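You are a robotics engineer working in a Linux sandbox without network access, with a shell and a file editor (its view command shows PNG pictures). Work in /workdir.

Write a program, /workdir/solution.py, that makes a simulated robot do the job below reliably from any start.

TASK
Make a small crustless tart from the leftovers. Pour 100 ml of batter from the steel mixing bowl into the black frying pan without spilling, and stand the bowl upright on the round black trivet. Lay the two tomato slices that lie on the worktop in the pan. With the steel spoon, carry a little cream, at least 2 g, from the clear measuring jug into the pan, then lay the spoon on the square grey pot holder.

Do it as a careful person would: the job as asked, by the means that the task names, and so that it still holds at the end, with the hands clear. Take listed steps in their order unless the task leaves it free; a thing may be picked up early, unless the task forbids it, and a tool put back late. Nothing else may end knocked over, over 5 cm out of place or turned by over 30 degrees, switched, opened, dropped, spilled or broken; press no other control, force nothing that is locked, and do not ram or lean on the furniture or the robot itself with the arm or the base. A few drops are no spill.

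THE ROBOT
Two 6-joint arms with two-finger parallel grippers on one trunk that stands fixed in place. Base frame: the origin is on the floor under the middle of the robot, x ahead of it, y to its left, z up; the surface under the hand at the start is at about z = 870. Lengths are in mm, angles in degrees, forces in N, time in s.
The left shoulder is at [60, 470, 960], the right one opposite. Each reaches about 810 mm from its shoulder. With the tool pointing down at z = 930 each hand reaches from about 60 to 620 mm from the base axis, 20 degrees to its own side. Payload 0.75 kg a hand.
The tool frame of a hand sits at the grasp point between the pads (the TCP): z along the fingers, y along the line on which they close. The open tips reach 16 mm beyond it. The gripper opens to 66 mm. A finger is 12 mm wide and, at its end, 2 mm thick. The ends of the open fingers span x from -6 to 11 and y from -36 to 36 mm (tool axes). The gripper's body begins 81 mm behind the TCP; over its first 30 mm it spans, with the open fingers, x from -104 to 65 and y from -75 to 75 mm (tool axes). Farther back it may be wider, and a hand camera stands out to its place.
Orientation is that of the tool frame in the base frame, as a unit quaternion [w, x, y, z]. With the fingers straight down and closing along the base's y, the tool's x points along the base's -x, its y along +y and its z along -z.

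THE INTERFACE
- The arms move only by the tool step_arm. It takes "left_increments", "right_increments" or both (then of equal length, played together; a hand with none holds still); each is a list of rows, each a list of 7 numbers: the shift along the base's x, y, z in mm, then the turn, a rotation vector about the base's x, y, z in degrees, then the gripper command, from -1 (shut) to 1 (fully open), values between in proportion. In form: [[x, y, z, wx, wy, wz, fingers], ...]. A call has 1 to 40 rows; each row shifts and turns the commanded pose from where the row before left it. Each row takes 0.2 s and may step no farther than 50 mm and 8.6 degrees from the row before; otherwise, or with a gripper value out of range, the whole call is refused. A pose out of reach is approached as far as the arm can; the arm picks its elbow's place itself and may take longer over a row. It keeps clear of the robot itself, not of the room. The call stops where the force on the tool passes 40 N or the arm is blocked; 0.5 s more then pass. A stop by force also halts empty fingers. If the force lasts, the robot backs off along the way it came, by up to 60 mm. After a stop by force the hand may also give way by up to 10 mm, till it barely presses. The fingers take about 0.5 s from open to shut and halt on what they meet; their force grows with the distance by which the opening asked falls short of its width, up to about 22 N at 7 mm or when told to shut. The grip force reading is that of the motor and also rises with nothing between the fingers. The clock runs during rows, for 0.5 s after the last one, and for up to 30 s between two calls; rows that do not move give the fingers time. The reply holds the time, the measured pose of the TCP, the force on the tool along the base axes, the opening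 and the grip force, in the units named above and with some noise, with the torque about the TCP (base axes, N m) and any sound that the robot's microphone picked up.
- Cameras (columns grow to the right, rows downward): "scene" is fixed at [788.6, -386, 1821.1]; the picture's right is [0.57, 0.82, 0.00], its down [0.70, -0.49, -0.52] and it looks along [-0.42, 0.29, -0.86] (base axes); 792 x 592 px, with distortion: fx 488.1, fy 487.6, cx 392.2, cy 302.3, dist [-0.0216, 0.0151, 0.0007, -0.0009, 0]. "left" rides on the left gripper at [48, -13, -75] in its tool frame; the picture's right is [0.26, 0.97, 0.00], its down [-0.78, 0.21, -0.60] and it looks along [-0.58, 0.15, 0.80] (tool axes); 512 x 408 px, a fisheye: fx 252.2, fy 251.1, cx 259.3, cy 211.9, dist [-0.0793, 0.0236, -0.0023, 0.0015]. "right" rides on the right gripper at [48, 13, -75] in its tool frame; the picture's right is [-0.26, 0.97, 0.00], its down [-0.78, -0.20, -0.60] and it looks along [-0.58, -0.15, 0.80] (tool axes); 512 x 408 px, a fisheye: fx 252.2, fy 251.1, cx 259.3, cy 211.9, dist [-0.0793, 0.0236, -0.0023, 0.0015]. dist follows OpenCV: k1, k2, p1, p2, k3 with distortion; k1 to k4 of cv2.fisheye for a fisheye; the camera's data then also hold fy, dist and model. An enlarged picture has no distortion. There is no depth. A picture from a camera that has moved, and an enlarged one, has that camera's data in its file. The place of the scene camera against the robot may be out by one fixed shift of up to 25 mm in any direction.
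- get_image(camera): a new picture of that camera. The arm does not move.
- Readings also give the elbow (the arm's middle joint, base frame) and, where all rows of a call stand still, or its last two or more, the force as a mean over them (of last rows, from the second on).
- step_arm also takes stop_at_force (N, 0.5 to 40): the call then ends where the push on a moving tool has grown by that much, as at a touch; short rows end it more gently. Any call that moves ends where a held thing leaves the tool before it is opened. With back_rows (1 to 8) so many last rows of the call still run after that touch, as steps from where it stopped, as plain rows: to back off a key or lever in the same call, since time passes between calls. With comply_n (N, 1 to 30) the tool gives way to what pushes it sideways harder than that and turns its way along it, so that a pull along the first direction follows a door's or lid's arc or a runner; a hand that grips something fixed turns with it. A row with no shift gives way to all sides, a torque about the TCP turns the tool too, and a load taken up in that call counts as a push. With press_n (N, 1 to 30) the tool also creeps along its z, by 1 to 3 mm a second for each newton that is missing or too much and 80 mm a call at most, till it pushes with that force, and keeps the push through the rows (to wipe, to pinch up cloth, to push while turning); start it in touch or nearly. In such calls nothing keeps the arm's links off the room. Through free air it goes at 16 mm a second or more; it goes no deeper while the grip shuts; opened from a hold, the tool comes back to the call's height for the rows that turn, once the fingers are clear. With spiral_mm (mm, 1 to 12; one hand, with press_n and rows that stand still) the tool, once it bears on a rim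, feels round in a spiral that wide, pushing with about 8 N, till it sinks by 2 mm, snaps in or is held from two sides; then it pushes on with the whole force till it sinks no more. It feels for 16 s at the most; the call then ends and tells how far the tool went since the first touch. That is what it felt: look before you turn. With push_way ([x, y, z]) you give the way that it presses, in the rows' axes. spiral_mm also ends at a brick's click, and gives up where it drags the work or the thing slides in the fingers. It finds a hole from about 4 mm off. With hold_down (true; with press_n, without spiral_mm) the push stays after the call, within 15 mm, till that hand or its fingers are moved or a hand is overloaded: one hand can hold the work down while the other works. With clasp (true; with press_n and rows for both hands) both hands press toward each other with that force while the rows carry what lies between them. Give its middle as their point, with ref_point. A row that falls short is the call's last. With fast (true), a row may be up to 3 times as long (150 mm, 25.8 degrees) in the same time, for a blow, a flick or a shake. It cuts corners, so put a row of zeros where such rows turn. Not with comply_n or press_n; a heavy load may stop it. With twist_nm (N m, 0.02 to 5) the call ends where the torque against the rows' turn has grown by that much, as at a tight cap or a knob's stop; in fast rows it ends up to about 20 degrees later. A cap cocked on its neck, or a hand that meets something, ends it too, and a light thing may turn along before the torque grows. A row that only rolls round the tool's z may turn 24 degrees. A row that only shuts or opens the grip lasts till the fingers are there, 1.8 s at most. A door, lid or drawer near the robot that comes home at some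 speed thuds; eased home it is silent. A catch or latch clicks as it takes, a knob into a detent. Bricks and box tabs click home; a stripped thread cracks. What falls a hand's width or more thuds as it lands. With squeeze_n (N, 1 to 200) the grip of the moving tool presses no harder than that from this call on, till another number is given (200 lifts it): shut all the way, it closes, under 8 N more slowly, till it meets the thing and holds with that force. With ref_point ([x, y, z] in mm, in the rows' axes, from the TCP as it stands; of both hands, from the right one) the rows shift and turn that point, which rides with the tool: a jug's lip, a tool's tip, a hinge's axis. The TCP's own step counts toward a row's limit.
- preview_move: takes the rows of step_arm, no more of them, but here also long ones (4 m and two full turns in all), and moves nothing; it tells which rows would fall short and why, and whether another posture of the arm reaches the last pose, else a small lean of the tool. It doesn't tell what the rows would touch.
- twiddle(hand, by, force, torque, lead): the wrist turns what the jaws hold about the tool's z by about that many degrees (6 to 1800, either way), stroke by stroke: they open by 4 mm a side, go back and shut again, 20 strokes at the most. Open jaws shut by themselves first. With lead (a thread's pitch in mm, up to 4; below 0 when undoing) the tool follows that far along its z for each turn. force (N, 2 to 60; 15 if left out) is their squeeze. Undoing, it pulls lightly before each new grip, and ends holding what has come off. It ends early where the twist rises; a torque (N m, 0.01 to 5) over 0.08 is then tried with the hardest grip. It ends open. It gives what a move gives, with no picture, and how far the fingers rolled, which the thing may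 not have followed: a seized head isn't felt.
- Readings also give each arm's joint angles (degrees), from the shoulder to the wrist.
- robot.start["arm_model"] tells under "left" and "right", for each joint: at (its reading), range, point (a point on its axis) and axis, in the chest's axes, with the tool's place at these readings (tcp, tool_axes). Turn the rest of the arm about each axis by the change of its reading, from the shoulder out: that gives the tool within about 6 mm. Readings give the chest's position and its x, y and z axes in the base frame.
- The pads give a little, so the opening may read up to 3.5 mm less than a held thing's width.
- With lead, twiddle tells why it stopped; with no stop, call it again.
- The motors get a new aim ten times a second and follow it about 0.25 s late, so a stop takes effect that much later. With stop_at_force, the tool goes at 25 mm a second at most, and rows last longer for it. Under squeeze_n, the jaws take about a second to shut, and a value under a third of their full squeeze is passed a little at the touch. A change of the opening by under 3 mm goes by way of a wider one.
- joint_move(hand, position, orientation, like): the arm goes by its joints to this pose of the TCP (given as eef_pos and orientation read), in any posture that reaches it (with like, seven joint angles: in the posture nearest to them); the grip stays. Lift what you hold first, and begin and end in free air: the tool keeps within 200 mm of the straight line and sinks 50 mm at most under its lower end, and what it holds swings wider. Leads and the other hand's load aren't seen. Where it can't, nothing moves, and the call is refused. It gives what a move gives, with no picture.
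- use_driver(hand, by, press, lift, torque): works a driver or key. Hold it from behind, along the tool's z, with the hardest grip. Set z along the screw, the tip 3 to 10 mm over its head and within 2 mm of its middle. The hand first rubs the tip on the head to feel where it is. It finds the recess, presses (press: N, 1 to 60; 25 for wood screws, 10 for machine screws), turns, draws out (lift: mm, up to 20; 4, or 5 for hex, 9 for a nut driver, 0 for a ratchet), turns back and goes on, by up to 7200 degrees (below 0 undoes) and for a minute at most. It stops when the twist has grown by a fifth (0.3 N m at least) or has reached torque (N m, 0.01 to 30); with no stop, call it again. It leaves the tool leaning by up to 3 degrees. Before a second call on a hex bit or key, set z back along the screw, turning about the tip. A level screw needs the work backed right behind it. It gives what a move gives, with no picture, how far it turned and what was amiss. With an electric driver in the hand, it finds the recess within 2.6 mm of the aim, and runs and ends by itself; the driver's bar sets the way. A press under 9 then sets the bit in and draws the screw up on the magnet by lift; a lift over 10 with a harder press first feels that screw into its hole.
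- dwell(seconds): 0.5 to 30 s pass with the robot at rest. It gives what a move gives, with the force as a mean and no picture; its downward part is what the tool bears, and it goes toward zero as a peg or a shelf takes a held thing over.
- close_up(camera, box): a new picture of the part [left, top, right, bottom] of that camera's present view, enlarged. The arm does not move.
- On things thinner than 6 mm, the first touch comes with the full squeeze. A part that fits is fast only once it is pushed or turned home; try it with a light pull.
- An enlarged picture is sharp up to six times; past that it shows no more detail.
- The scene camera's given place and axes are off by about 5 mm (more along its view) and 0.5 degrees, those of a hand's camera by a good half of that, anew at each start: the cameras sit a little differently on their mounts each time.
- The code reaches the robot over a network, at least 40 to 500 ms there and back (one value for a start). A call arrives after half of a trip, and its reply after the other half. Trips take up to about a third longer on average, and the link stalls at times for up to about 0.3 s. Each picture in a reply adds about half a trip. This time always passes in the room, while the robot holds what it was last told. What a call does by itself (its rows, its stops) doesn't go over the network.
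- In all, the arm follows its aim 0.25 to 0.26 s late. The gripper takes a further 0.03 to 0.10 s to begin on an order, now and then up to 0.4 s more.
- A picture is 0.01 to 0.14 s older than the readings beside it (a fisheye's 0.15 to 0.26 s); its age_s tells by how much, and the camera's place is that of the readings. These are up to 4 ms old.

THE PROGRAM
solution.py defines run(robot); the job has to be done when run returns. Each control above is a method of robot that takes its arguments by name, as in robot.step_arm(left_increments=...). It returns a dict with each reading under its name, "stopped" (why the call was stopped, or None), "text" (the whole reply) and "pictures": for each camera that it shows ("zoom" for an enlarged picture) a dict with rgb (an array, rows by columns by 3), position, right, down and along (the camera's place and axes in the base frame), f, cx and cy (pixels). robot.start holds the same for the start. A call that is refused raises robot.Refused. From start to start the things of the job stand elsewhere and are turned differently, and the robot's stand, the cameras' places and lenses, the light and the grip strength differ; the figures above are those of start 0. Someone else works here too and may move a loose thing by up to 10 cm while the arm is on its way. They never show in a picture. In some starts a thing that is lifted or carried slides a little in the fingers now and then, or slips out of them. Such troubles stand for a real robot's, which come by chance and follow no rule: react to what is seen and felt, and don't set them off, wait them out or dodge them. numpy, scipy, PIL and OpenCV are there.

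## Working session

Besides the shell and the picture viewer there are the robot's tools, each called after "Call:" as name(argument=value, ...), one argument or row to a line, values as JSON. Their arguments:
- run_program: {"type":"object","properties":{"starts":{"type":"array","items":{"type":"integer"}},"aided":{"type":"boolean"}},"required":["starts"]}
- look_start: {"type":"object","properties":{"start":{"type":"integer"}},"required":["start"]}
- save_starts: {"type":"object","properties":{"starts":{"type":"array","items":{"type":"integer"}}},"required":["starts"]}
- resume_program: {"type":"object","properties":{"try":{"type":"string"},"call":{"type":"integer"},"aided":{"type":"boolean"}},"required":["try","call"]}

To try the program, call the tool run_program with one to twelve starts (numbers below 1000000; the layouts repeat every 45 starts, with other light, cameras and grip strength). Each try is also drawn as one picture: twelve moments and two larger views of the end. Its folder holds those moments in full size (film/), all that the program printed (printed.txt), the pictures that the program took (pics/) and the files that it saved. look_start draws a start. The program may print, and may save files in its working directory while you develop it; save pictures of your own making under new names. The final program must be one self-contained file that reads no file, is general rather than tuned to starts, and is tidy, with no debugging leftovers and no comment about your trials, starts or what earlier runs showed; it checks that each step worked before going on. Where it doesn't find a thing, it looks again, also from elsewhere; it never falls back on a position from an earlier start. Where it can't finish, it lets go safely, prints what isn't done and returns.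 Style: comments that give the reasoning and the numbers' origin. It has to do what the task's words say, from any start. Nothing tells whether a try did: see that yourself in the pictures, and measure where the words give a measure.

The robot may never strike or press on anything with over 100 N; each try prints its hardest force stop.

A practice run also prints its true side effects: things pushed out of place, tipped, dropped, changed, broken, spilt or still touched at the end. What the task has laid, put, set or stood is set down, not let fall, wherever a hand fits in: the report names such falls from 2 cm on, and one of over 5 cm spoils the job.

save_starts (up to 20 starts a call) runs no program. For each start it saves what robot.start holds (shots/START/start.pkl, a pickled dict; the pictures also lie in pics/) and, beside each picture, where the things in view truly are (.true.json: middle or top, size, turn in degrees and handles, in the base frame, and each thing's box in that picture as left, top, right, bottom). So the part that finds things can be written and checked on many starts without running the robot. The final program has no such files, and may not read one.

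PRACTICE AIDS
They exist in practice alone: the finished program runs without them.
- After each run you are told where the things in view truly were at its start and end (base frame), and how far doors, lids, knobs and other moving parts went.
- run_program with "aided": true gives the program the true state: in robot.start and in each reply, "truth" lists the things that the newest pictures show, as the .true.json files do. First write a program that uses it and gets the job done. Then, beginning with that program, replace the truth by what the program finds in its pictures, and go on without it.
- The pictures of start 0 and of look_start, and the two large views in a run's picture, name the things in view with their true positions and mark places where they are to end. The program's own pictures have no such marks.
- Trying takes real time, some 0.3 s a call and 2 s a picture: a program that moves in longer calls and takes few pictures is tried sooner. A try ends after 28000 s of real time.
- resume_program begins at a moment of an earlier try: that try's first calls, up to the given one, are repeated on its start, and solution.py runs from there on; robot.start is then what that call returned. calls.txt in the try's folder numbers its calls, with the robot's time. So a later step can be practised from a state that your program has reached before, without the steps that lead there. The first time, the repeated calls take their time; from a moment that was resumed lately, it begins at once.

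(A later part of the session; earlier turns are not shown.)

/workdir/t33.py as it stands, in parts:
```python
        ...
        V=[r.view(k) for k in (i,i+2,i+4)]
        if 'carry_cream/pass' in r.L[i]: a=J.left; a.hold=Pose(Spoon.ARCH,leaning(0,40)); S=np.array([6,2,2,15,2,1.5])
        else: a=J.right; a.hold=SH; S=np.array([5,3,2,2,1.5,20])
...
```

```bash
cd /workdir; cat part/f_job.py
```

```text
# ---------------------------------------------------------------------------
# The job
# ---------------------------------------------------------------------------

BATTER = 100  # ml
# The ml that stay in the bowl at a tilt: a rough guide, which the gauge corrects.
STAYING, TILTS = [22, 37, 53, 74, 110, 152, 260], [67, 61.4, 59.5, 57.6, 55.2, 52, 45]

# A hold is the hand's pose in the thing's own axes. The bowl's wall leans by 17 degrees.
BOWL_HOLD = Pose((107.5, 0, 105), axes(spin(17 * Y) @ -Z, -X)).back(-30)
# The right hand holds the spoon flat, by the end of its handle, which then slopes by 3 degrees.
SCOOP_HOLD = Pose((-111, 0, 4), axes(spin(-3 * Y) @ X, -Z))
# To point level both to the left hand and to the jug, the right wrist has to bend upward.
MEETING_WRIST, SCOOP_WRIST = (75, -55, -155), (-75, -60, -20)
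# The spoon changes hands here: in reach of both, and above the jug.
MEETING = Pose((280, 110, HIGH + 10), spin(35 * Z) @ spin(15 * Y)) @ Pose(-Spoon.ARCH)

# The cream is within the spoon's reach from 41 degrees of tilt, and runs over at 55.
JUG_TILT = 47
# Stations of the spoon's tip: mm ahead of the middle of the jug's foot, mm above the worktop,
# and the spoon's pitch. At that tilt the lip is 164 ahead and 93 high, the cream 84 high.
WAITING, BELOW_MOUTH, MOUTH = (235, 195, 10), (205, 100, 10), (195, 131, 10)
WAY_IN, DIPPED = [(85, 123, 13), (32, 95, 17)], (28, 58, 23)
WAY_OUT = [(42, 121, 10), (78, 131, 10), MOUTH]
EMPTYING = [(205, 95, 18), (205, 55, 33), (205, 42, 45)]
SPOONFULS = 3  # of 1 to 3 g each


class Job(Kitchen):
    batter = None  # ml in the bowl at first
    rim_error = None  # from the bowl's pose as its rim alone tells it to the gauged one
    spoonfuls = 0
    laid = ()  # the slices seen in the pan

    def first_fit(self, options, poses_of, opening, but=None):
        """The first option whose (arm, pose) pairs are in reach and clear; else the clearest."""
        hand = np.vstack([np.linspace(b[:, None], b[None], 5).reshape(-1, 3) for b in hand_blocks(opening)])
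        best, widest = None, -np.inf
        for option in options:
            pairs = poses_of(option)
            gap = min(self.clearance(pose @ hand, but) for _, pose in pairs)
            if gap > widest + 3 and all(arm.reaches(pose) for arm, pose in pairs):
                best, widest = option, gap
                if gap > 10:
                    break
        if best is None:
            raise Trouble("it is out of reach")
        return best

    def approach(self, thing, choose, opening):
        """Brings a hand to just short of the chosen hold, following the thing if it is moved."""
        for _ in range(4):
            arm, hold = choose()
            arm.grip(opening)
            arm.travel((thing.pose @ hold).back(80))
            self.locate(thing, arm)
            if norm(arm.pose.step_to((thing.pose @ hold).back(80))) < 15:
                return arm, hold
            arm.park()
        raise Trouble(f"the {thing.name} does not stay put")

    # -- batter

    def take_bowl(self):
        def choose():
            # The side toward the shoulder, so that the wrist can roll the bowl over to pour.
            holds = [Pose(R=spin(Z * (self.right.bearing(self.bowl.pose.p) + turn))) @ BOWL_HOLD
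                     for turn in (180, 160, 200, 140, 220)]
            return self.right, self.first_fit(
                holds, lambda hold: [(self.right, self.bowl.pose @ hold)], 60, self.bowl)

        arm = self.right
        if not arm.load:
            self.locate(self.bowl)
            _, hold = self.approach(self.bowl, choose, 60)
            arm.settle((self.bowl.pose @ hold).back(55), within=3)
            arm.settle(self.bowl.pose @ hold, speed=10)
            arm.take(self.bowl, BOWL_HOLD)
            self.bowl.pose = self.bowl.pose @ hold @ BOWL_HOLD.inverse()
            arm.shift(40 * Z, speed=5)
            arm.settle(arm.drawn_in(arm.pose + (TABLE + 90 - arm.held.p[2]) * Z), within=8, speed=8)
        arm.check_grip(self.bowl)  # where it slips, it pries the fingers open

    def pouring(self, tilt, hold=None):
        """The right hand's pose with the bowl so far tilted, and its lip over the pan."""
        toward = self.right.bearing(self.pan.pose.p) + 100
        height = TABLE + 80 + 115 * max(0, 1 - (tilt / 70) ** 1.5)  # the belly clears the pan's rim
        ahead = np.interp(tilt, [0, 36], [80, -10])  # upright, its foot drips into the pan
        lip = at_height(self.pan.pose.p + ahead * way(toward), height)
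        upright = Pose(lip - 107 * way(toward) - 105 * Z, spin(Z * (toward + 90)))
        bowl = upright.turned(tilt * way(toward + 90), lip)
        return self.right.drawn_in(bowl @ (hold or self.right.hold), 32)

    def gauge(self):
        """The ml in the held bowl; notes also how the bowl sits in the fingers."""
        arm = self.right
        for aside in (0, 25, 50):  # elsewhere the lamps are mirrored differently
            arm.settle(self.pouring(0) + -aside * way(arm.bearing(self.pan.pose.p)), within=10, speed=12, rate=3)
            self.wait(3)  # the batter runs back and comes to rest
            arm.check_grip(self.bowl)
            view = self.look(arm, whole=True)
            volume, pose = self.bowl.gauge(view)
            if volume is not None:
                arm.hold = pose.inverse() @ arm.pose
                self.rim_error = self.bowl.follow_rim(view, pose).inverse() @ pose
                if arm.hold.p[2] > BOWL_HOLD.p[2] + 10:
                    raise Trouble("the bowl has slid toward the fingertips")
                return volume
        raise Trouble("the batter in the bowl can't be gauged")

    def watch_bowl(self):
        """Notes how the tilted bowl sits; it settles in the fingers by up to 3 degrees."""
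        arm, view = self.right, self.look(self.right, whole=True)
        pose = self.bowl.follow_rim(view, arm.held @ self.rim_error.inverse()) @ self.rim_error
        arm.check_grip(self.bowl)
        if abs(pose.tilt - arm.held.tilt) > 4:
            raise Trouble("the bowl has swung in the fingers")
        arm.hold = pose.inverse() @ arm.pose

    def pour_portion(self, tilt):
        """Pours at that tilt and rights the bowl; returns the tilt that it truly got."""
        arm, ready = self.right, tilt - 19  # nothing flows yet
        arm.tipping = path = partial(self.pouring, hold=arm.hold)
        arm.move(*map(path, np.linspace(0, ready, 6)[1:]), speed=10, rate=3)
        self.locate(self.pan, self.left)
        arm.settle(path(ready), within=6, speed=10)
        self.watch_bowl()
        if apart(arm.held @ [0, -107, 105], self.pan.pose.p) > 85:
            raise Trouble("the bowl's lip can't be brought over the pan")
        arm.tip(path, ready, tilt, self.watch_bowl)
        self.wait(9)  # till the thick batter stops
        tilt = arm.held.tilt
        arm.untip()
        return tilt

    def pour_batter(self):
        self.take_bowl()
        # The bowl hides the pan from the other cameras, so the left hand watches it.
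        self.locate(self.pan)
        self.left.swing(self.left.polar(-self.left.bearing(self.pan.pose.p), 330, 1150, 25))
        volume, error = self.gauge(), 0
        self.batter = self.batter or volume
        for _ in range(4):
            # Poured in one go, the batter covers the pan's floor evenly; in dribbles it doesn't.
            # A degree is 10 ml, so the last few ml can't be dosed anyway.
            if self.batter - volume > BATTER - 6:
                print(f"Poured {self.batter - volume:.0f} ml of batter.")
                return
            tilt = self.pour_portion(np.interp(self.batter - BATTER, STAYING, TILTS) + error)
            volume = self.gauge()
            # It may have slipped only after the flow, so the guide is corrected with caution.
            error = np.clip(tilt - np.interp(volume, STAYING, TILTS), 0, error + 0.4)
        raise Trouble(f"only {self.batter - volume:.0f} ml came out")

    def bowl_at(self, place):
        """The right hand's pose with the bowl upright there."""
        return Pose(place, spin(Z * (self.right.bearing(place) + 180))) @ self.right.hold

    def bowl_on_trivet(self, views):
        near = apart(GRID, (self.trivet.pose or Pose()).p) < 45
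        return self.bowl.find([*views, self.look()], near, Trivet.TOP)

    def stand_bowl(self):
        arm, trivet = self.right, self.trivet
        if not arm.load and self.bowl_on_trivet(self.look_round(arm)):
            return
        self.take_bowl()
        arm.move(self.pouring(0), speed=12, rate=3)
        self.locate(trivet, arm, self.left)
        self.left.park()
        for _ in range(3):
            place = at_height(trivet.pose.p, trivet.TOP)
            arm.settle(arm.drawn_in(self.bowl_at(place + 70 * Z)), within=5, speed=12, rate=3)
            if not self.moved(trivet, arm):
                break
        goal = arm.drawn_in(self.bowl_at(place), 15)
        if apart(goal.p, self.bowl_at(place).p) > 35:  # the trivet is so much wider than the foot
            raise Trouble("the trivet is out of reach")
        arm.touch_down(goal)
        if arm.held.p[2] < (TABLE + trivet.TOP) / 2:
            raise Trouble("the bowl has sunk past the trivet's height")
        arm.release(50)
        arm.shift(-110 * arm.pose.z)
        if not self.bowl_on_trivet([self.look(arm)]):
            raise Trouble("the bowl is not seen upright on the trivet")
        arm.park()

    # -- tomato

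    def count_slices(self, views):
        """How many slices are seen in the pan; notes where."""
        allowed, piece, self.laid = apart(GRID, self.pan.pose.p) < 120, Slice(), []
        while len(self.laid) < 2 and piece.find(views, allowed, Pan.FLOOR):
            self.laid.append(piece)
            allowed, piece = allowed & (apart(GRID, piece.pose.p) > 30), Slice()
        return len(self.laid)

    def slice_place(self, piece, arm, hold):
        """The hand's pose that lays a slice flat in the pan; None if none is in reach."""
        pan, best, roomiest = at_height(self.pan.pose.p, Pan.FLOOR), None, 5
        finger = FINGER + (piece.radius + 5) * Y  # as they open after it
        fingers = np.linspace(finger[:4, None], finger[None, 4:]).reshape(-1, 3)
        fingers = np.vstack([fingers, fingers * [1, -1, 1], hold.inverse() @ piece.outline])
        # The spots lie to either side of the line to the shoulder, but not where the cream will drip.
        asides = (45, -45, -35, 35, -25, 25, -60, 60, -80, 80) if self.laid else (45, -45)
        for aside, radius, turned in block(asides, (54, 47, 61, 68), (0.4, 0.1, 0.8)):
            spot = pan - radius * way(arm.bearing(pan) + aside)
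            heading = arm.bearing(spot) + turned * aside
            pose = Pose(spot, spin(Z * (heading - heading_of(hold.z)))) @ hold
            points = pose @ fingers
            height = points[:, 2] - Pan.FLOOR
            room = min([(Pan.wall(height) - apart(points, pan)).min()]
                       + [apart(points[height < 7], other.pose.p).min() - other.radius for other in self.laid])
            if room > roomiest and spot[1] < pan[1] + 15 and arm.reaches(pose + 13 * Z):
                best, roomiest = pose, room
                if room > 10:
                    break
        return best

    def take_slice(self, piece):
        def choose():
            # The fingertips, 16 mm beyond the TCP, go down on the worktop on both sides. As they
            # lean, only their rear corners reach that low, so these go beside the slice's middle.
            # It is laid with the same lean, so the least one is taken that reaches the pan.
            holds = [(arm, Pose(2 * Z, leaning(0, lean)) @ Pose((-3, 0, -16)))
                     for lean in (12, 17, 22, 28) for arm in self.arms]
            options = ((arm, Pose(R=spin(Z * (arm.bearing(piece.pose.p) + turn))) @ hold)
                       for arm, hold in holds if self.slice_place(piece, arm, hold)
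                       for turn in (0, -30, 30, -60, 60))
            return self.first_fit(options, lambda o: [(o[0], piece.pose @ o[1].back(d)) for d in (0, 80)], 66, piece)

        self.locate(piece)
        arm, hold = self.approach(piece, choose, 66)
        arm.touch_down(piece.pose @ hold)
        arm.take(piece, hold)
        return arm

    def lay_slice(self, number):
        self.locate(self.pan)
        if self.count_slices([self.look()]) > number:
            return
        piece = self.slices[number]
        arm = self.take_slice(piece)
        level = TABLE + self.pan.height + 42  # the slice hangs up to 22 mm under the TCP
        arm.settle(arm.drawn_in(Pose(at_height(arm.pose.p, level), arm.pose.R)), within=6, speed=10)
        for _ in range(3):
            before, goal = self.pan.pose.p, self.slice_place(piece, arm, arm.hold)
            if goal is None:
                raise Trouble("the pan is out of reach")
            arm.settle(arm.drawn_in(Pose(at_height(goal.p, level), goal.R), 8), within=5, speed=15)
            self.locate(self.pan, arm)
            if apart(before, self.pan.pose.p) < 10:
                break
        arm.check_grip(piece)
        # Let fall into the batter, even by a few mm, it splashes: it is set right down.
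        arm.touch_down(goal)
        arm.release(arm.width + 12)
        piece.pose = None
        arm.shift(-35 * arm.pose.z, speed=5)
        arm.shift(75 * Z, speed=15)
        views = [self.look(arm)]
        arm.park()
        if self.count_slices(views + [self.look()]) <= number:
            raise Trouble("the slice is not seen in the pan")

    # -- cream

    def take_spoon(self):
        def choose():
            # Leaning back keeps the hand's body off the jug.
            holds = [Pose(Spoon.ARCH, leaning(0, lean)) for lean in (40, 50, 25, 10)]
            return arm, self.first_fit(holds, lambda h: [(arm, self.spoon.pose @ h)], 36, self.spoon)

        arm = self.left
        self.locate(self.spoon)
        _, hold = self.approach(self.spoon, choose, 36)
        arm.settle((self.spoon.pose @ hold).back(45), within=3, speed=10)
        arm.touch_down(self.spoon.pose @ hold)
        arm.take(self.spoon, hold)
        # The spoon's bowl may lie under the jug's handle: draw it out before lifting it.
        for _ in range(4):
            if self.clearance(arm.held @ self.spoon.outline + 60 * Z) < 25:
                arm.shift(-28 * self.spoon.pose.x - Z, speed=7)
        arm.rise(speed=12)

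    def check_spoon(self, arm, *others):
        """Notes how the spoon sits in that hand; returns how far its tip is from where it was."""
        # Held flat, it can swing sideways; held by its edges, it rather rolls.
        spread = (5, 3, 2, 2, 1.5, 20) if arm is self.right else (6, 2, 2, 15, 2, 1.5)
        views, before = [self.look(camera, whole=True) for camera in (None, arm, *others)], arm.held
        pose, score = self.spoon.track(views, before, arm.hold.p, spread)
        if score < 0.15:
            pose, score = self.spoon.track(views, before, arm.hold.p, np.multiply(spread, 3))
        if score < 0.15:
            raise Trouble(f"the spoon is not seen in the {arm.side} hand")
        arm.hold = pose.inverse() @ arm.pose
        return norm(pose @ Spoon.TIP - before @ Spoon.TIP)

    def pass_spoon(self, giver):
        # The left wrist is at its stop from 80 mm above the spoon on.
        taker, hold, wrist, gap = ((self.right, SCOOP_HOLD, MEETING_WRIST, 95) if giver is self.left
                                   else (self.left, Pose(Spoon.ARCH, leaning(0, 40)), DOWN_WRIST, 70))
        if (giver.held @ Spoon.TIP)[2] < TABLE + 170:  # first over the jug's height
            giver.ease(giver.drawn_in(Pose(at_height(giver.held.p, HIGH), spin(Z * giver.held.heading)
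                                           @ spin(10 * Y)) @ giver.hold))
        giver.ease(MEETING @ giver.hold)
        giver.settle(MEETING @ giver.hold, within=5)
        taker.grip(43)
        taker.swing(taker.drawn_in((MEETING @ hold).back(gap)), wrist)
        if self.check_spoon(giver, taker) > 30:
            giver.settle(MEETING @ giver.hold, within=5, speed=10, rate=2)
            self.check_spoon(giver, taker)
        taker.settle((giver.held @ hold).back(48), speed=10)
        taker.settle(giver.held @ hold, speed=8)
        taker.take(self.spoon, hold)
        giver.release(43)
        giver.shift(-70 * giver.pose.z)

    def spoon_askew(self):
        return norm(self.right.hold.step_to(SCOOP_HOLD)) > 20  # mm or degrees

    def scooping(self, foot, station):
        """The right hand's pose with the spoon at a station; the foot's x points to the pan."""
        ahead, height, pitch = station
        tip = foot @ Pose((ahead, 0, height), spin(180 * Z) @ spin(pitch * Y))
        return tip @ Pose(-Spoon.TIP) @ self.right.hold

    @staticmethod
    def tipped(foot, angle):
        return foot.turned(angle * foot.y, foot @ [52, 0, 0])  # about the edge of its foot

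    def plan_cream(self):
        """Where to stand the jug, and the left hand's hold: in that foot's axes and in the jug's."""
        jug, options = self.jug.pose, []
        for heading in range(232, 292, 5):
            for aside in (10, 0, -10):
                # From 266 mm off the pan's middle, the lip gets 30 mm over the pan.
                foot = Pose(self.pan.pose.p - 266 * way(heading + aside), spin(Z * heading))
                for side in (-1, 1):
                    # The handle must neither hit the worktop nor be where the fingers go.
                    handle = side * np.clip(side * wrap(jug.heading - heading), 56, 130)
                    turn = abs(wrap(heading + handle - jug.heading))
                    for lean in (30, 36, 42, 20, 5):
                        cost = apart(foot.p, jug.p) + turn / 2 + abs(lean - 30) + 15 * side
                        options.append((cost, foot, handle, lean))
        hand = np.vstack(hand_blocks(0))
        for _, foot, handle, lean in sorted(options, key=lambda option: option[0]):
            # The pinch is on the wall opposite the lip, 18 mm down; the wall leans by 1 in 20.
            pinch = Pose((-58, 0, 127), spin(lean * X) @ axes(0.05 * X - Z, -X))
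            hold = Pose(R=spin(-handle * Z)) @ pinch
            scoops = [self.scooping(foot, s) for s in (WAITING, BELOW_MOUTH, *WAY_OUT, DIPPED, *EMPTYING)]
            if (min(self.clearance(pose @ hand) for pose in scoops) > 25
                    and self.clearance(foot @ circle(53), self.jug) > 10
                    and self.left.reaches(self.tipped(foot, JUG_TILT + 4) @ pinch, self.tipped(foot, 25) @ pinch,
                                          foot @ pinch + 25 * Z, (jug @ hold).back(80))
                    and self.right.reaches(*scoops, wrist=SCOOP_WRIST)):
                return foot, pinch, hold
        raise Trouble("there is no room to tip the jug by the pan")

    def scoop(self, foot):
        """Dips the spoon and empties it over the pan; returns whether cream was seen in it."""
        def whiteness():
            return self.spoon.whiteness(self.look_closely(arm.held @ Spoon.BOTTOM), arm.held)

        arm = self.right
        arm.move(self.scooping(foot, BELOW_MOUTH), rate=4)
        self.check_spoon(arm)
        if self.spoon_askew():
            raise Trouble("the spoon has slipped in the fingers")
        arm.settle(self.scooping(foot, MOUTH), within=4)
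        empty = whiteness()
        rising = arm.trim  # a full spoon drips, so there is no time to trim on the way out
        try:
            arm.move(*[self.scooping(foot, station) for station in WAY_IN], speed=15, rate=3)
            arm.settle(self.scooping(foot, DIPPED), within=7, speed=12, rate=3)
        finally:
            arm.trim = rising
            arm.move(*[self.scooping(foot, station) for station in WAY_OUT], rate=6)
        full = whiteness() > empty + 0.15  # a pool adds 0.3 or more
        arm.trim = STILL
        arm.move(*[self.scooping(foot, station) for station in EMPTYING], speed=15)
        self.wait(3)
        return full

    def carry_cream(self):
        left, right = self.left, self.right
        if self.spoonfuls >= SPOONFULS:
            return
        if right.load and self.spoon_askew():
            self.pass_spoon(right)  # to take a new hold
        if not right.load:
            if not left.load:
                self.locate(self.pan)
                self.take_spoon()
            self.pass_spoon(left)
        right.ease(self.scooping(self.plan_cream()[0], WAITING))
        left.park()
        self.locate(self.jug)
        plans = []

        def choose():
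            plans.append(self.plan_cream())
            return left, plans[-1][2]

        self.approach(self.jug, choose, 50)
        if self.moved(self.pan, left, right):
            raise Trouble("the pan has been moved")
        foot, pinch, hold = plans[-1]
        left.settle((self.jug.pose @ hold).back(45), within=3, speed=10)
        left.settle(self.jug.pose @ hold, speed=8)
        left.take(self.jug, hold)
        left.carry(foot @ pinch @ hold.inverse())
        left.check_grip(self.jug)
        left.tip(lambda angle: self.tipped(foot, angle) @ pinch, 0, JUG_TILT)
        for _ in range(SPOONFULS + 1):
            if self.spoonfuls < SPOONFULS:
                left.check_grip(self.jug)
                slid = left.pose @ pinch.inverse() @ [52, 0, 0] - foot @ [52, 0, 0]
                self.spoonfuls += self.scoop(foot + slid * [1, 1, 0])
        left.put_back()  # meanwhile the spoon drains
        if self.spoonfuls < SPOONFULS:
            raise Trouble("the spoon came out of the jug empty")

    def lay_spoon(self):
        arm, holder = self.left, self.holder
        if not (arm.load and holder.pose):
            self.locate(holder)
        if self.right.load:
            self.pass_spoon(self.right)
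        elif not arm.load:
            self.take_spoon()
        for _ in range(3):
            # The spoon is longer than the holder is wide: along a diagonal, its bowl lies on a corner.
            before = holder.pose.p
            headings = sorted(holder.pose.heading + np.arange(45, 360, 90), key=lambda h: abs(wrap(h - 30)))
            poses = [Pose(at_height(before + 80 * way(h), holder.TOP), spin(Z * h)) @ Pose(-Spoon.BOTTOM) @ arm.hold
                     for h in headings]
            goal = self.first_fit(poses, lambda pose: [(arm, pose)], 30, holder)
            arm.travel(goal + 70 * Z, speed=25)
            if not self.moved(holder, arm):
                break
        arm.touch_down(goal + (holder.pose.p - before))
        self.spoon.pose = arm.held
        arm.release(30)
        arm.shift(110 * Z, speed=15)
        views = [self.look(arm)]
        arm.park()
        pose, score = self.spoon.track([*views, self.look()], self.spoon.pose, Spoon.ARCH, (8, 8, 2, 10, 2, 5))
        if score < 0.27 or apart(pose.p, holder.pose.p) > 55:
            raise Trouble("the spoon is not seen on the pot holder")

    def check_tart(self):
        self.locate(self.pan)
        if self.count_slices([self.look()]) < 2 and self.count_slices(self.look_round(self.left)) < 2:
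            raise Trouble("a slice is missing from the pan")

    # -- the whole

    def recover(self):
        """After trouble: notes what has left the hands, and frees them of all but the spoon."""
        for arm in reversed(self.arms):
            if arm.load:
                arm.grip(0)
                if arm.width < arm.load.widths[0]:
                    arm.load.pose = Pose(at_height(arm.held.p, TABLE), spin(Z * arm.held.heading))
                    arm.load = None
            if arm.load and arm.load is not self.spoon:
                arm.put_back()
            elif not arm.load and not arm.parked:
                arm.release(max(arm.width, 40))
                with suppress(Trouble):  # it may be that far back already
                    arm.shift(-70 * arm.pose.z)
                arm.park()

    def trouble_with(self, step):
        """Runs a step; returns what went wrong, if anything."""
        try:
            step()
        except (Trouble, self.robot.Refused) as trouble:
            print(f"Trouble: {trouble}.")
            return str(trouble)

    def attempt(self, step):
        """Runs a step again after trouble, unless the same trouble comes twice."""
        troubles = []
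        for _ in range(4):
            trouble = self.trouble_with(step)
            if not trouble:
                return True
            if all(self.trouble_with(self.recover) for _ in range(3)) or trouble in troubles:
                break
            troubles.append(trouble)
        return False

    def do(self):
        steps = [("looking over the worktop", self.survey),
                 ("pouring the batter", self.pour_batter),
                 ("standing the bowl on the trivet", self.stand_bowl),
                 ("laying the first slice in the pan", lambda: self.lay_slice(0)),
                 ("laying the second slice in the pan", lambda: self.lay_slice(1)),
                 ("carrying cream into the pan", self.carry_cream),
                 ("laying the spoon on the pot holder", self.lay_spoon),
                 ("seeing that the tart is whole", self.check_tart)]
        while steps and self.attempt(steps[0][1]):
            steps.pop(0)
        if self.spoon in (self.left.load, self.right.load):
            self.attempt(self.lay_spoon)
        print("Not done: " + "; ".join(name for name, _ in steps) if steps else "The tart is made.")


def run(robot):
    Job(robot).do()
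```

```bash
cd /workdir; sed -n '/carry_cream\/pass_spoon\/take/,$p' runs/045_start185/log.txt | cut -c1-200 | sed 's/carry_cream\///' | head -120; ls runs/045_start185 runs/045_start185/film
```

```text
#249 t386.0/1132 pass_spoon/take/grip r1 [ 174.6 39.8 1101.3] lag 0,-1,6 F 1,-4,2 w19.6
#250 t387.1/1134 pass_spoon/take/grip r1 [ 174.7 39.8 1101.4] lag 0,-1,6 F 0,-4,2 w2.0
#251 t388.3/1138 pass_spoon/release/grip l1 [ 277.6 112.1 1090.5] lag 2,-2,0 F -3,10,-5 w11.6
#252 t389.5/1141 pass_spoon/release/grip l1 [ 277.6 112. 1090.5] lag 2,-2,0 F -1,0,0 w43.5
#253 t391.5/1146 pass_spoon/shift l6 [ 254.4 95.6 1154.9] lag 1,-3,-2 F -6,24,-17 w43.5
#254 t400.2/1168 ease r39 [ 454.3 -242. 1092.6] lag 1,-1,8 F -14,1,0 w2.0
#255 t405.2/1183 park/swing l21 [ 58.9 220.4 1122.8] lag 1,0,-3 F 1,-10,10 w43.5
#256 t/1186 locate/look ['scene']
HELD spoon
FIND jug v1 0.77 [439.5 234.7] g-0.0
#257 t406.7/1189 approach/grip l1 [ 58.4 221.1 1122.2] lag 2,-1,-2 F 0,-8,5 w50.5
#258 t411.7/1201 approach/travel/swing l21 [ 360.3 239.7 1097.2] lag 6,-4,-1 F -10,13,-10 w50.5
#259 t413.1/1204 approach/travel/settle l3 [ 362.5 238.7 1074.2] lag 3,-3,-8 F 1,-2,7 w50.5
#260 t414.1/1206 approach/travel/settle l1 [ 364.1 236.8 1064.9] lag 5,-3,-7 F -3,1,3 w50.5
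#261 t/1208 approach/locate/look ['scene']
HELD spoon
#262 t415.9/1211 approach/locate/look/wait [0.5]
#263 t/1213 approach/locate/look ['left']
FIND jug v2 0.64 [439.9 234.6] g-0.0
#264 t/1216 moved/look ['scene']
HELD spoon
#265 t418.2/1219 moved/look/wait [0.5]
#266 t/1221 moved/look ['left']
#267 t419.9/1224 moved/look/wait [0.5]
#268 t/1226 moved/look ['right']
FIND pan v3 0.22 [493.4 -24.5] g-0.0
#269 t422.0/1230 settle l4 [ 376.8 248.8 1033.9] lag 4,-2,-6 F 2,-3,7 w50.5
#270 t424.0/1234 settle l6 [391.2 267.3 995.9] lag 4,-3,-7 F 2,-3,8 w50.5
#271 t425.2/1237 take/grip l1 [391.8 268.2 993.8] lag 3,-4,-5 F -3,2,2 w12.6
#272 t426.4/1241 take/grip l1 [392.2 267.8 993.6] lag 3,-3,-5 F 3,-4,9 w3.6
#273 t428.0/1246 carry/settle l4 [ 389.7 269.4 1000.8] lag 5,-4,6 F -11,11,-12 w3.7
#274 t429.2/1249 carry/settle l2 [ 391.6 267.1 1006.6] lag 6,-3,15 F -3,6,-15 w3.9
#275 t430.2/1252 carry/settle l1 [ 393. 267.9 1008.3] lag 4,-3,21 F 0,0,-17 w3.9
#276 t431.2/1255 carry/settle l1 [ 392.5 267.6 1014.6] lag 3,-3,22 F 2,0,-18 w3.9
#277 t434.8/1266 carry l14 [ 438.5 294.5 1019.2] lag 2,-4,17 F 12,-10,-5 w4.1
#278 t435.8/1269 carry/touch_down/settle l1 [ 439.3 294.1 1018.1] lag 1,-3,13 F 14,-8,-2 w4.1
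#279 t436.8/1272 carry/touch_down/settle l1 [ 436.1 293.2 1014.6] lag 2,-2,9 F 10,-5,0 w4.1
#280 t437.8/1275 carry/touch_down/settle l1 [ 435. 294.3 1012.4] lag 3,-3,6 F 3,-4,-2 w4.1
#281 t438.8/1277 carry/touch_down/settle l1 [ 435. 294.6 1012.2] lag 5,-3,4 F -4,3,-5 w4.1
#282 t439.8/1281 carry/touch_down/settle l1 [ 435.8 295.3 1010.1] lag 5,-5,4 F -8,4,-8 w4.1
#283 t440.8/1283 carry/touch_down/shift l1 [ 436.9 295.3 1007.8] lag 5,-5,2 F -2,2,-1 w4.1
#284 t441.7/1285 carry/touch_down/shift l1 [ 438.1 294.6 1006.1] lag 3,-5,0 F 2,0,2 w4.1
#285 t442.7/1287 carry/touch_down/shift l1 [ 437.8 294.5 1001.9] lag 3,-5,0 F 2,0,3 w4.1
#286 t443.8/1289 carry/touch_down/shift l1 [437. 294.7 998.4] lag 3,-6,0 F 1,0,2 w3.7
#287 t444.8/1292 carry/touch_down/shift l1 [436.7 294.4 997.7] lag 3,-6,-3 F 1,0,6 w3.7
#288 t445.8/1296 carry/touch_down/relax l1 [436. 297. 995.6] lag 1,-3,5 F 15,-10,1 w3.4
#289 t451.4/1315 tip l24 [ 436.1 177.2 1030.6] lag 5,-2,7 F -14,20,-12 w3.2
#290 t452.8/1319 tip l3 [ 436.3 170. 1030.1] lag 5,-2,7 F -14,23,-10 w3.2
#291 t453.8/1321 tip l1 [ 437.1 167.9 1029.9] lag 4,-2,7 F -14,22,-11 w3.2
#292 t455.8/1326 scoop r6 [ 446.3 -213.9 1002.7] lag -1,2,2 F 2,-1,4 w2.0
#293 t/1329 scoop/check_spoon/look ['scene']
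HELD spoon HELD jug
#294 t/1332 scoop/check_spoon/look ['right']
TRACK 0.45 [ 0.6 -5.2 -3. 0. 1.2 -3.1]
#295 t458.3/1337 scoop/settle r2 [ 447.9 -204.1 1019.9] lag -2,2,17 F -5,0,-1 w2.0
#296 t459.5/1340 scoop/settle r2 [ 447.1 -199.9 1027.1] lag -3,1,24 F 0,0,-4 w2.0
#297 t460.5/1343 scoop/settle r1 [ 445.3 -199.8 1035.4] lag -2,-1,22 F 9,2,-1 w2.0
#298 t/1346 scoop/whiteness/look_closely ['scene', [342, 225, 442, 325]] [('5.87 times; it has an f, cx and cy of its own', '')]
WHITE 4.71
#299 t464.2/1357 scoop r12 [ 436.3 -34. 1040.3] lag 1,2,10 F -14,-9,0 w2.0
#300 t465.4/1365 scoop/settle r2 [ 435.8 -22.7 1028.8] lag 1,3,9 F -13,-9,1 w2.0
#301 t466.6/1380 scoop/settle r2 [ 439.9 -20. 1013.6] lag 1,2,10 F -16,-9,0 w2.0
#302 t469.6/1430 scoop r11 [ 446.9 -199. 1038.7] lag -4,-2,18 F 15,4,0 w2.0
#303 t/1440 scoop/whiteness/look_closely ['scene', [343, 224, 443, 324]] [('5.87 times; it has an f, cx and cy of its own', '')]
WHITE 5.25
#304 t472.5/1508 scoop r8 [ 446.5 -148.5 1063.2] lag -2,0,16 F -6,-3,-1 w2.0
#305 t476.3/1954 scoop/wait [3] [('heard', 'thud, thud')]
#306 t478.9/2132 scoop r9 [ 446.2 -210.2 997.9] lag 1,-2,5 F 1,1,4 w2.0
#307 t/2157 scoop/check_spoon/look ['scene']
runs/045_start185:
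calls.txt
film
film.png
log.txt
pics
printed.txt
rec.pkl
solution.py

runs/045_start185/film:
00_0s.png
01_40s.png
02_82s.png
03_115s.png
04_163s.png
05_204s.png
06_259s.png
07_316s.png
08_345s.png
09_400s.png
10_439s.png
11_479s.png
```

```bash
cd /workdir; cat part/b_arm.py; cat dv/rec.py
```

```text
# ---------------------------------------------------------------------------
# Arms
# ---------------------------------------------------------------------------

TABLE = 870.0
HIGH = TABLE + 210  # hands travel at this height; the jug, 145 mm, is the tallest thing
WRIST = 200  # the wrist's middle lies this far behind the TCP
STRETCH = 606  # and at most this far from the shoulder
DOWN_WRIST = 0, 80, 0  # its joint angles, roughly, with the fingers pointing down
STILL = np.zeros(6)
# Corners round one finger in tool axes, y counted from its pad.
FINGER = np.array([[-8, -2, 18], [8, -2, 18], [-8, 4, 18], [8, 4, 18], [24, 34, -42],
                   [-20, 34, -42], [34, 40, -50], [30, -2, -60], [-30, -2, -60],
                   [34, 44, -80], [-40, 44, -80], [-45, -8, -80]], float)


class Trouble(Exception):
    """A step of the job did not work."""


def hand_blocks(opening):
    """Convex blocks round a hand, in tool axes: the fingers, their rail, the camera's mount."""
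    finger = FINGER + Y * opening / 2
    return [finger, finger * [1, -1, 1], block((-45, 35), (-75, 75), (-81, -111)),
            block((-104, 65), (-35, 35), (-81, -130))]


class Arm:
    """One arm. Its methods take and give true poses, not the motors' ones."""

    def __init__(self, robot, readings, side):
        self.robot, self.readings, self.side = robot, readings, side
        self.inward = 1 if side == "right" else -1  # sign of a turn to the middle
        self.chain = Chain(readings, side)
        self.shoulder = self.chain.shoulder
        self.offsets = STILL  # true joint angles less the readings
        self.mount = STILL  # the camera's slip on its mount, in tool axes
        self.trim = STILL  # added to the commands against sag and friction
        self.command = self.reading  # rows count from the last command
        self.fingers, self.parked = 1.0, False
        self.load, self.hold = None, None  # the thing held, and the hand's pose in its axes
        self.tipping = None  # while the load is tilted: the hand's pose for each tilt

    @property
    def q(self):
        return np.array(self.readings[self.side + "_joint angles"])[Chain.JOINTS]

    @property
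    def width(self):
        return self.readings[self.side + "_gripper_width"]

    @property
    def reading(self):
        w, x, y, z = self.readings[self.side + "_orientation"]
        R = Rotation.from_quat([x, y, z, w]).as_matrix()
        return Pose(self.readings[self.side + "_eef_pos"], R)

    @property
    def pose(self):
        read, true = (self.chain.forward(self.q + o)[0] for o in (0, self.offsets))
        return true @ read.inverse() @ self.reading

    @property
    def held(self):
        """The pose of the thing held."""
        return self.pose @ self.hold.inverse()

    def blocks(self):
        """Convex blocks round the whole arm, whose links are up to 70 mm thick."""
        tool, cube = self.pose, block(*[(-35, 35)] * 3)
        joints = [self.shoulder, self.readings[self.side + "_elbow"],
                  tool.back(WRIST).p, tool.back(130).p]
        links = [np.vstack([cube + a, cube + b]) for a, b in zip(joints, joints[1:])]
        return links + [tool @ corners for corners in hand_blocks(self.width)]

    def bearing(self, point):
        return heading_of(point - self.shoulder)

    def polar(self, heading, reach, z, lean=0, tilt=0, roll=0):
        """A pose given from the shoulder, mirrored for the left arm."""
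        s = self.inward
        R = spin(Z * s * heading) @ spin(-Y * lean) @ spin(X * s * tilt) @ spin(Z * s * roll)
        return Pose(at_height(self.shoulder + reach * way(s * heading), z), R @ DOWN)

    def drawn_in(self, pose, spare=20):
        """The pose, shifted level toward the shoulder till the arm has reach to spare."""
        wrist = pose.back(WRIST).p - self.shoulder
        excess = norm(wrist[:2]) - np.sqrt(max((STRETCH - spare) ** 2 - wrist[2] ** 2, 0))
        return pose + -max(excess, 0) * way(heading_of(wrist))

    def posture(self, pose, wrist=DOWN_WRIST):
        """True joint angles for a pose, elbow up, and by how much they miss."""
        heading = self.inward * self.bearing(pose.back(WRIST).p)
        return self.chain.solve(pose, np.array([heading, 10, 80, *wrist], float))

    def reaches(self, *poses, wrist=DOWN_WRIST):
        return all(norm(self.drawn_in(pose, 12).p - pose.p) + self.posture(pose, wrist)[1] < 1
                   for pose in poses)

    def send(self, steps, **options):
        """Runs the steps as rows."""
        for first in range(0, len(steps), 40):
            lag, rows = self.reading.step_to(self.command), []
            for step in steps[first:first + 40]:
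                rows.append([*map(float, step), self.fingers])
                self.command = self.command.stepped(step)
            try:
                self.note(self.robot.step_arm(**{self.side + "_increments": rows}, **options))
            except self.robot.Refused:  # it may have been broken off on the way
                self.note(self.robot.dwell(seconds=0.5))
                self.command = self.reading.stepped(lag)
                raise

    def note(self, reply):
        self.readings.update(reply)
        self.parked = False
        if reply["stopped"]:
            self.command, self.trim = self.reading, STILL
            raise Trouble(f"the {self.side} arm was {reply['stopped']}")

    def follow(self, postures, speed, rate):
        """Goes through true joint angles at so many mm and degrees a row."""
        steps, command = [], self.command
        for q in postures:
            target = self.drawn_in(self.chain.forward(q - self.offsets)[0].stepped(self.trim), 3)
            step, command = command.step_to(target), target
            count = int(max(norm(step[:3]) / speed, norm(step[3:]) / rate)) + 1
            steps += [step / count] * count
        self.send(steps)

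    def move(self, *poses, speed=20, rate=5):
        """Goes through the poses in straight lines."""
        q, postures = self.q + self.offsets, []
        for pose in poses:
            q, miss = self.chain.solve(pose, q)
            if miss > 8:
                raise Trouble(f"the {self.side} arm can't reach {pose.p.round()}")
            postures.append(q)
        self.follow(postures, speed, rate)

    def ease(self, pose):
        """Goes in a straight line at 15 mm a row, but slower where a joint would whip round."""
        start, q = self.pose, self.q + self.offsets
        step, shares, rows = start.step_to(pose), np.linspace(0, 1, 21), [0]
        for share in shares[1:]:
            before, q = q, self.chain.solve(start.stepped(share * step), q)[0]
            rows.append(rows[-1] + max(norm(step[:3]) * shares[1] / 15, np.abs(q - before).max() / 6))
        shares = np.interp(np.arange(1, rows[-1] + 1.1), rows, shares)
        self.move(*[start.stepped(share * step) for share in shares])

    def swing(self, pose, wrist=DOWN_WRIST, speed=40, rate=8):
        """Goes joint by joint, which can't leave the arm's reach on the way."""
        def glide(goal):
            q = self.q + self.offsets
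            self.follow(np.linspace(q, goal, int(np.abs(goal - q).max() / 15) + 2)[1:], speed, rate)

        goal, miss = self.posture(pose, wrist)
        if miss > 8:
            raise Trouble(f"the {self.side} arm can't reach {pose.p.round()}")
        self.trim = STILL
        if self.q[4] * goal[4] < 0:
            # Rows can't bend the wrist the other way; do that high up, where it is nearly straight.
            before, after = (np.array([60, -25, 110, 0, 20 * np.sign(q[4]), -90]) for q in (self.q, goal))
            glide(before)
            target = self.chain.forward(after - self.offsets)[0]
            x, y, z, w = Rotation.from_matrix(target.R).as_quat().tolist()
            self.note(self.robot.joint_move(
                hand=self.side, position=target.p.tolist(), orientation=[w, x, y, z],
                like=np.insert(after - self.offsets, 2, 0).tolist()))
            self.command = target
        glide(goal)

    def settle(self, pose, within=2, speed=20, rate=5):
        """Goes to the pose, and trims away what the soft joints leave undone."""
        self.move(pose, speed=speed, rate=rate)
        most = np.repeat([40, 7], 3)  # a little more than the sag under the full bowl
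        for _ in range(5):
            error = self.pose.step_to(pose)
            if norm(error[:3]) < within and norm(error[3:]) < 1 + within / 4:
                break
            self.trim = np.clip(self.trim + error, -most, most)
            self.move(pose, speed=10)

    def shift(self, vector, speed=12):
        """Shifts the command, and so keeps whatever push the hand has now."""
        self.trim = self.reading.step_to(self.command)
        self.move(self.drawn_in(self.pose + vector, 3), speed=speed)

    def relax(self):
        """Stops pushing down, so that the hand won't jump or drag as it opens or shuts."""
        light = not (self.load and self.load.heavy)  # then the other trims still apply
        self.trim = light * self.reading.step_to(self.command) * [1, 1, 0, 1, 1, 1]
        self.move(self.pose + 3 * Z, speed=10)  # an empty arm sags by about so much

    def touch_down(self, pose):
        """Sinks till the hand or its load rests on something, at about this pose."""
        self.settle(pose + 13 * Z, within=2.5, speed=6)
        for _ in range(14):
            before = self.pose.p
            self.shift(np.clip((pose.p - before) * [0.5, 0.5, 0], -3, 3) - 4 * Z)
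            now, push = self.pose.p[2], self.reading.p[2] - self.command.p[2]
            # Friction also holds the hand up, but not against a command 22 mm (30 N) lower.
            if push > 22 or (before[2] - now < 1 and now < pose.p[2] + 7):
                return self.relax()
        raise Trouble(f"nothing bears the {self.side} hand up at {pose.p.round()}")

    def rise(self, z=HIGH, speed=20):
        if self.pose.p[2] < z - 15:
            self.trim = STILL
            self.move(self.drawn_in(Pose(at_height(self.pose.p, z), self.pose.R)), speed=speed)

    def travel(self, pose, speed=40):
        """Goes to a pose near the worktop, over whatever stands on the way."""
        if norm(self.pose.step_to(pose) * np.repeat([1, 2], 3)) > 25:
            self.rise()
            above = Pose(at_height(pose.p, max(HIGH, pose.p[2] + 30)), pose.R)
            self.swing(self.drawn_in(above), speed=speed, rate=speed / 5)
        self.settle(pose, within=3, speed=15)

    def park(self):
        """Goes where the arm hides none of the worktop."""
        if not self.parked:
            self.rise()
            self.swing(self.polar(90, 250, 1120, 10))
            self.parked = True

    def grip(self, opening, **options):
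        self.fingers = float(np.clip(opening / 33 - 1, -1, 1))  # 66 mm is fully open
        self.send([STILL], **options)

    def take(self, thing, hold):
        self.grip(thing.widths[1] + 4)  # nearly shut first, so as not to knock it
        self.grip(0, squeeze_n=thing.squeeze)
        self.check_grip(thing)
        self.load, self.hold = thing, hold

    def check_grip(self, thing):
        if not thing.widths[0] < self.width < thing.widths[1]:
            raise Trouble(f"an opening of {self.width} mm is no hold on the {thing.name}")

    def release(self, opening):
        self.load = self.tipping = None
        self.grip(min(self.width + 6, opening))  # gently at first
        self.grip(opening)

    def tip(self, path, start, goal, watch=None):
        """Tilts the load along a path of hand poses until it truly leans by the goal."""
        self.tipping, angle = path, goal - 3
        self.move(*map(path, np.linspace(start, angle, 9)[1:]), speed=7, rate=2)
        for _ in range(8):
            if watch:
                watch()
            short = goal - self.held.tilt
            if short < 0.25:
                break
            angle += min(short, 2.5)
            self.move(path(angle), rate=1)

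    def untip(self):
        if self.tipping:
            self.move(*map(self.tipping, np.linspace(self.held.tilt, 0, 9)[1:]), speed=8, rate=3)
            self.tipping = None

    def carry(self, place):
        """Lifts the load and stands it at that pose on the worktop."""
        start = Pose(at_height(self.held.p, TABLE), spin(Z * self.held.heading))
        way_there = [start.stepped(f * start.step_to(place)) for f in np.linspace(0, 1, 8)]
        poses = [self.drawn_in(pose @ self.hold + self.load.lift * Z, 5) for pose in way_there]
        self.settle(poses[0], within=6, speed=5)
        self.move(*poses[1:], speed=8, rate=4)
        self.touch_down(place @ self.hold)

    def put_back(self):
        """Sets the load down where it was taken up, and gets clear of it."""
        self.untip()
        self.carry(self.load.pose)
        self.release(self.width + 40)
        self.shift(-100 * self.pose.z, speed=10)
        self.park()


# ---- development recorder
import pickle as _pk, time as _tm, builtins as _bi, traceback as _tb, copy as _cp
np.set_printoptions(precision=1, suppress=True, linewidth=200)
_LOG = 'log.txt'; _T = {}
def log(*a):
    with open(_LOG, 'a') as f: _bi.print(' '.join(' '.join(map(str, a)).split()), file=f)
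class _Abort(BaseException): pass
_START, _BUDGET = _tm.time(), 2150
def print(*a):
    log('PRINT', *a); _bi.print(*a)
    if 'not seen in the pan' in a[0]: raise _Abort('slice')
def _TT(r):
    d = {}
    for x in r.get('truth') or []:
        n = x['name'].split()[-1]
        if n == 'slice': n = 'big' if x['size'][0] > 44 else 'small'
        if 'clear' in x['name']: n = 'clear'
        d[n] = x
    return d
def _vs(t, pose):
    k = t.name.split()[-1]; off = dict(pan=[88, 0, 43], bowl=[0, 0, 52.5], jug=[15, 0, 72], spoon=[0, 0, 11], trivet=[0, 0, 9], holder=[0, 0, 6]).get(k, [0, 0, 3])
    c = pose @ off if k != 'pan' else pose.p + off
    if k == 'jug' and k in _T and abs(pose.heading) < 1e-3: c = pose.p + 15 * way(_T[k]['yaw']) + 72 * Z
    L = [_T[n] for n in ([k] if k != 'slice' else ['big', 'small']) if n in _T]
    if not L: return ''
    x = min(L, key=lambda x: norm(c - x['centre'])); return f"err{c - x['centre']} yaw {pose.heading:.0f}/{x['yaw']} tilt {pose.tilt:.0f}/{x['tilt']}"
class Rec:
    def __init__(s, robot, save=True):
        s._r = robot; s.save = save; s.start = robot.start; s.Refused = robot.Refused; s.n = 0; s._keep('start', {}, robot.start); s.t0 = _tm.process_time()
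    def _keep(s, name, kw, r):
        r = dict(r)
        if r.get('pictures'):
            for k, x in _TT(r).items():
                if k in _T and norm(np.subtract(x['centre'], _T[k]['centre'])) > 12 and not any(a.load and a.load.name.split()[-1] in (k, 'slice' * (k in ('big', 'small'))) for a in _J.arms): log('MOVED', k, _T[k]['centre'], x['centre'], x.get('yaw'), x.get('tilt'))
                _T[k] = x
            if s.save: r['pictures'] = {k: {**p, 'rgb': cv2.imencode('.png', p['rgb'], [cv2.IMWRITE_PNG_COMPRESSION, 1])[1]} for k, p in r['pictures'].items()}
        if s.save:
            with open('rec.pkl', 'ab') as f: _pk.dump((name, kw, r), f)
    def __getattr__(s, name):
        def call(**kw):
            cpu = _tm.process_time() - s.t0
            r = getattr(s._r, name)(**kw); s.n += 1; s._keep(name, _cp.deepcopy(kw), r)
            who = [f.name for f in _tb.extract_stack()[:-1]]; who = who[who.index('do') + 1:] if 'do' in who else who
            who = '/'.join(n for n in who if n not in ('attempt', 'trouble_with', '<genexpr>', 'send', 'follow', '<lambda>', '<listcomp>', 'glide', 'move'))
            sides = [k for k in ('left', 'right') if k + '_increments' in kw or kw.get('hand') == k]
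            txt = ''
            for k in sides:
                a = getattr(_J, k); a.readings.update(r); i = lambda v: ','.join(map(str, np.round(v).astype(int)))
                txt += f"{k[0]}{len(kw.get(k+'_increments', []))} {a.pose.p} lag {i(a.command.p - a.reading.p)} F {i(r[k+'_contact_force'])} w{a.width}"
            log(f"#{s.n} t{r.get('time') or ''}/{_tm.time() - _START:.0f} {who} {txt or [*kw.values()]} {'STOP ' + r['stopped'] if r.get('stopped') else ''}", f'cpu{cpu:.1f}' if cpu > 1.5 else '', [(k, v) for k, v in r.items() if k not in ('stopped', 'text', 'time', 'chest position', 'chest axes', 'truth', 'pictures', 'taken') and 'allow' not in k and not k.startswith(('left_', 'right_'))] or '')
            s.t0 = _tm.process_time()
            if _tm.time() - _START > _BUDGET: raise _Abort('watchdog')
            return r
        return call
def _hook(cls, name, show):
    f = getattr(cls, name)
    def send(self, *a, **k):
        r = f(self, *a, **k); t = show(self, r, *a, **k)
        if t: log('  ', t)
        return r
    setattr(cls, name, send)
_hook(Thing, 'match', lambda t, r, v, *a: f"FIND {t.name.split()[-1]} v{len(v)} {r[0]:.2f}{'' if r[0] > t.least else ' NO'} {r[1].p[:2]} g{r[2]:.1f} {_vs(t, r[1])}")
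_hook(Jug, 'handle', lambda t, r, *a: f"HANDLE {wrap(r)}/{_T.get('jug', {}).get('yaw')}")
_hook(Bowl, 'gauge', lambda t, r, v: f"GAUGE {r[0] and round(r[0], 1)} slip{BOWL_HOLD.step_to(r[1].inverse() @ v.arm.pose)} {_vs(t, r[1])}")
_hook(Kitchen, 'calibrate', lambda j, r, v, m: f"CALIB {r:.2f} marks {len(m)} {j.scene_error} {j.right.offsets} {j.left.offsets}")
_hook(Kitchen, 'look', lambda j, r, arm=None, **k: ' '.join(f"HELD {a.load.name.split()[-1]} {_vs(a.load, a.held)}" for a in j.arms if a.load and not arm))
_hook(Job, 'pour_portion', lambda j, r, t: f"POUR aim {t:.1f} got {r:.1f}")
_hook(Job, 'watch_bowl', lambda j, r: f"WATCH tilt {j.right.held.tilt:.1f} slip{BOWL_HOLD.step_to(j.right.hold)}")
_hook(Spoon, 'track', lambda t, r, v, p, *a: f"TRACK {r[1]:.2f} {Pose().step_to(p.inverse() @ r[0])}")
_hook(Spoon, 'whiteness', lambda t, r, *a: f"WHITE {r:.2f}")
def run(robot, save=True):
    global _J
    _J = Job(Rec(robot, save))
    try: _J.do()
    except _Abort as e: _bi.print('ABORT', e)
    except Exception: log('CRASH', _tb.format_exc()); raise
```

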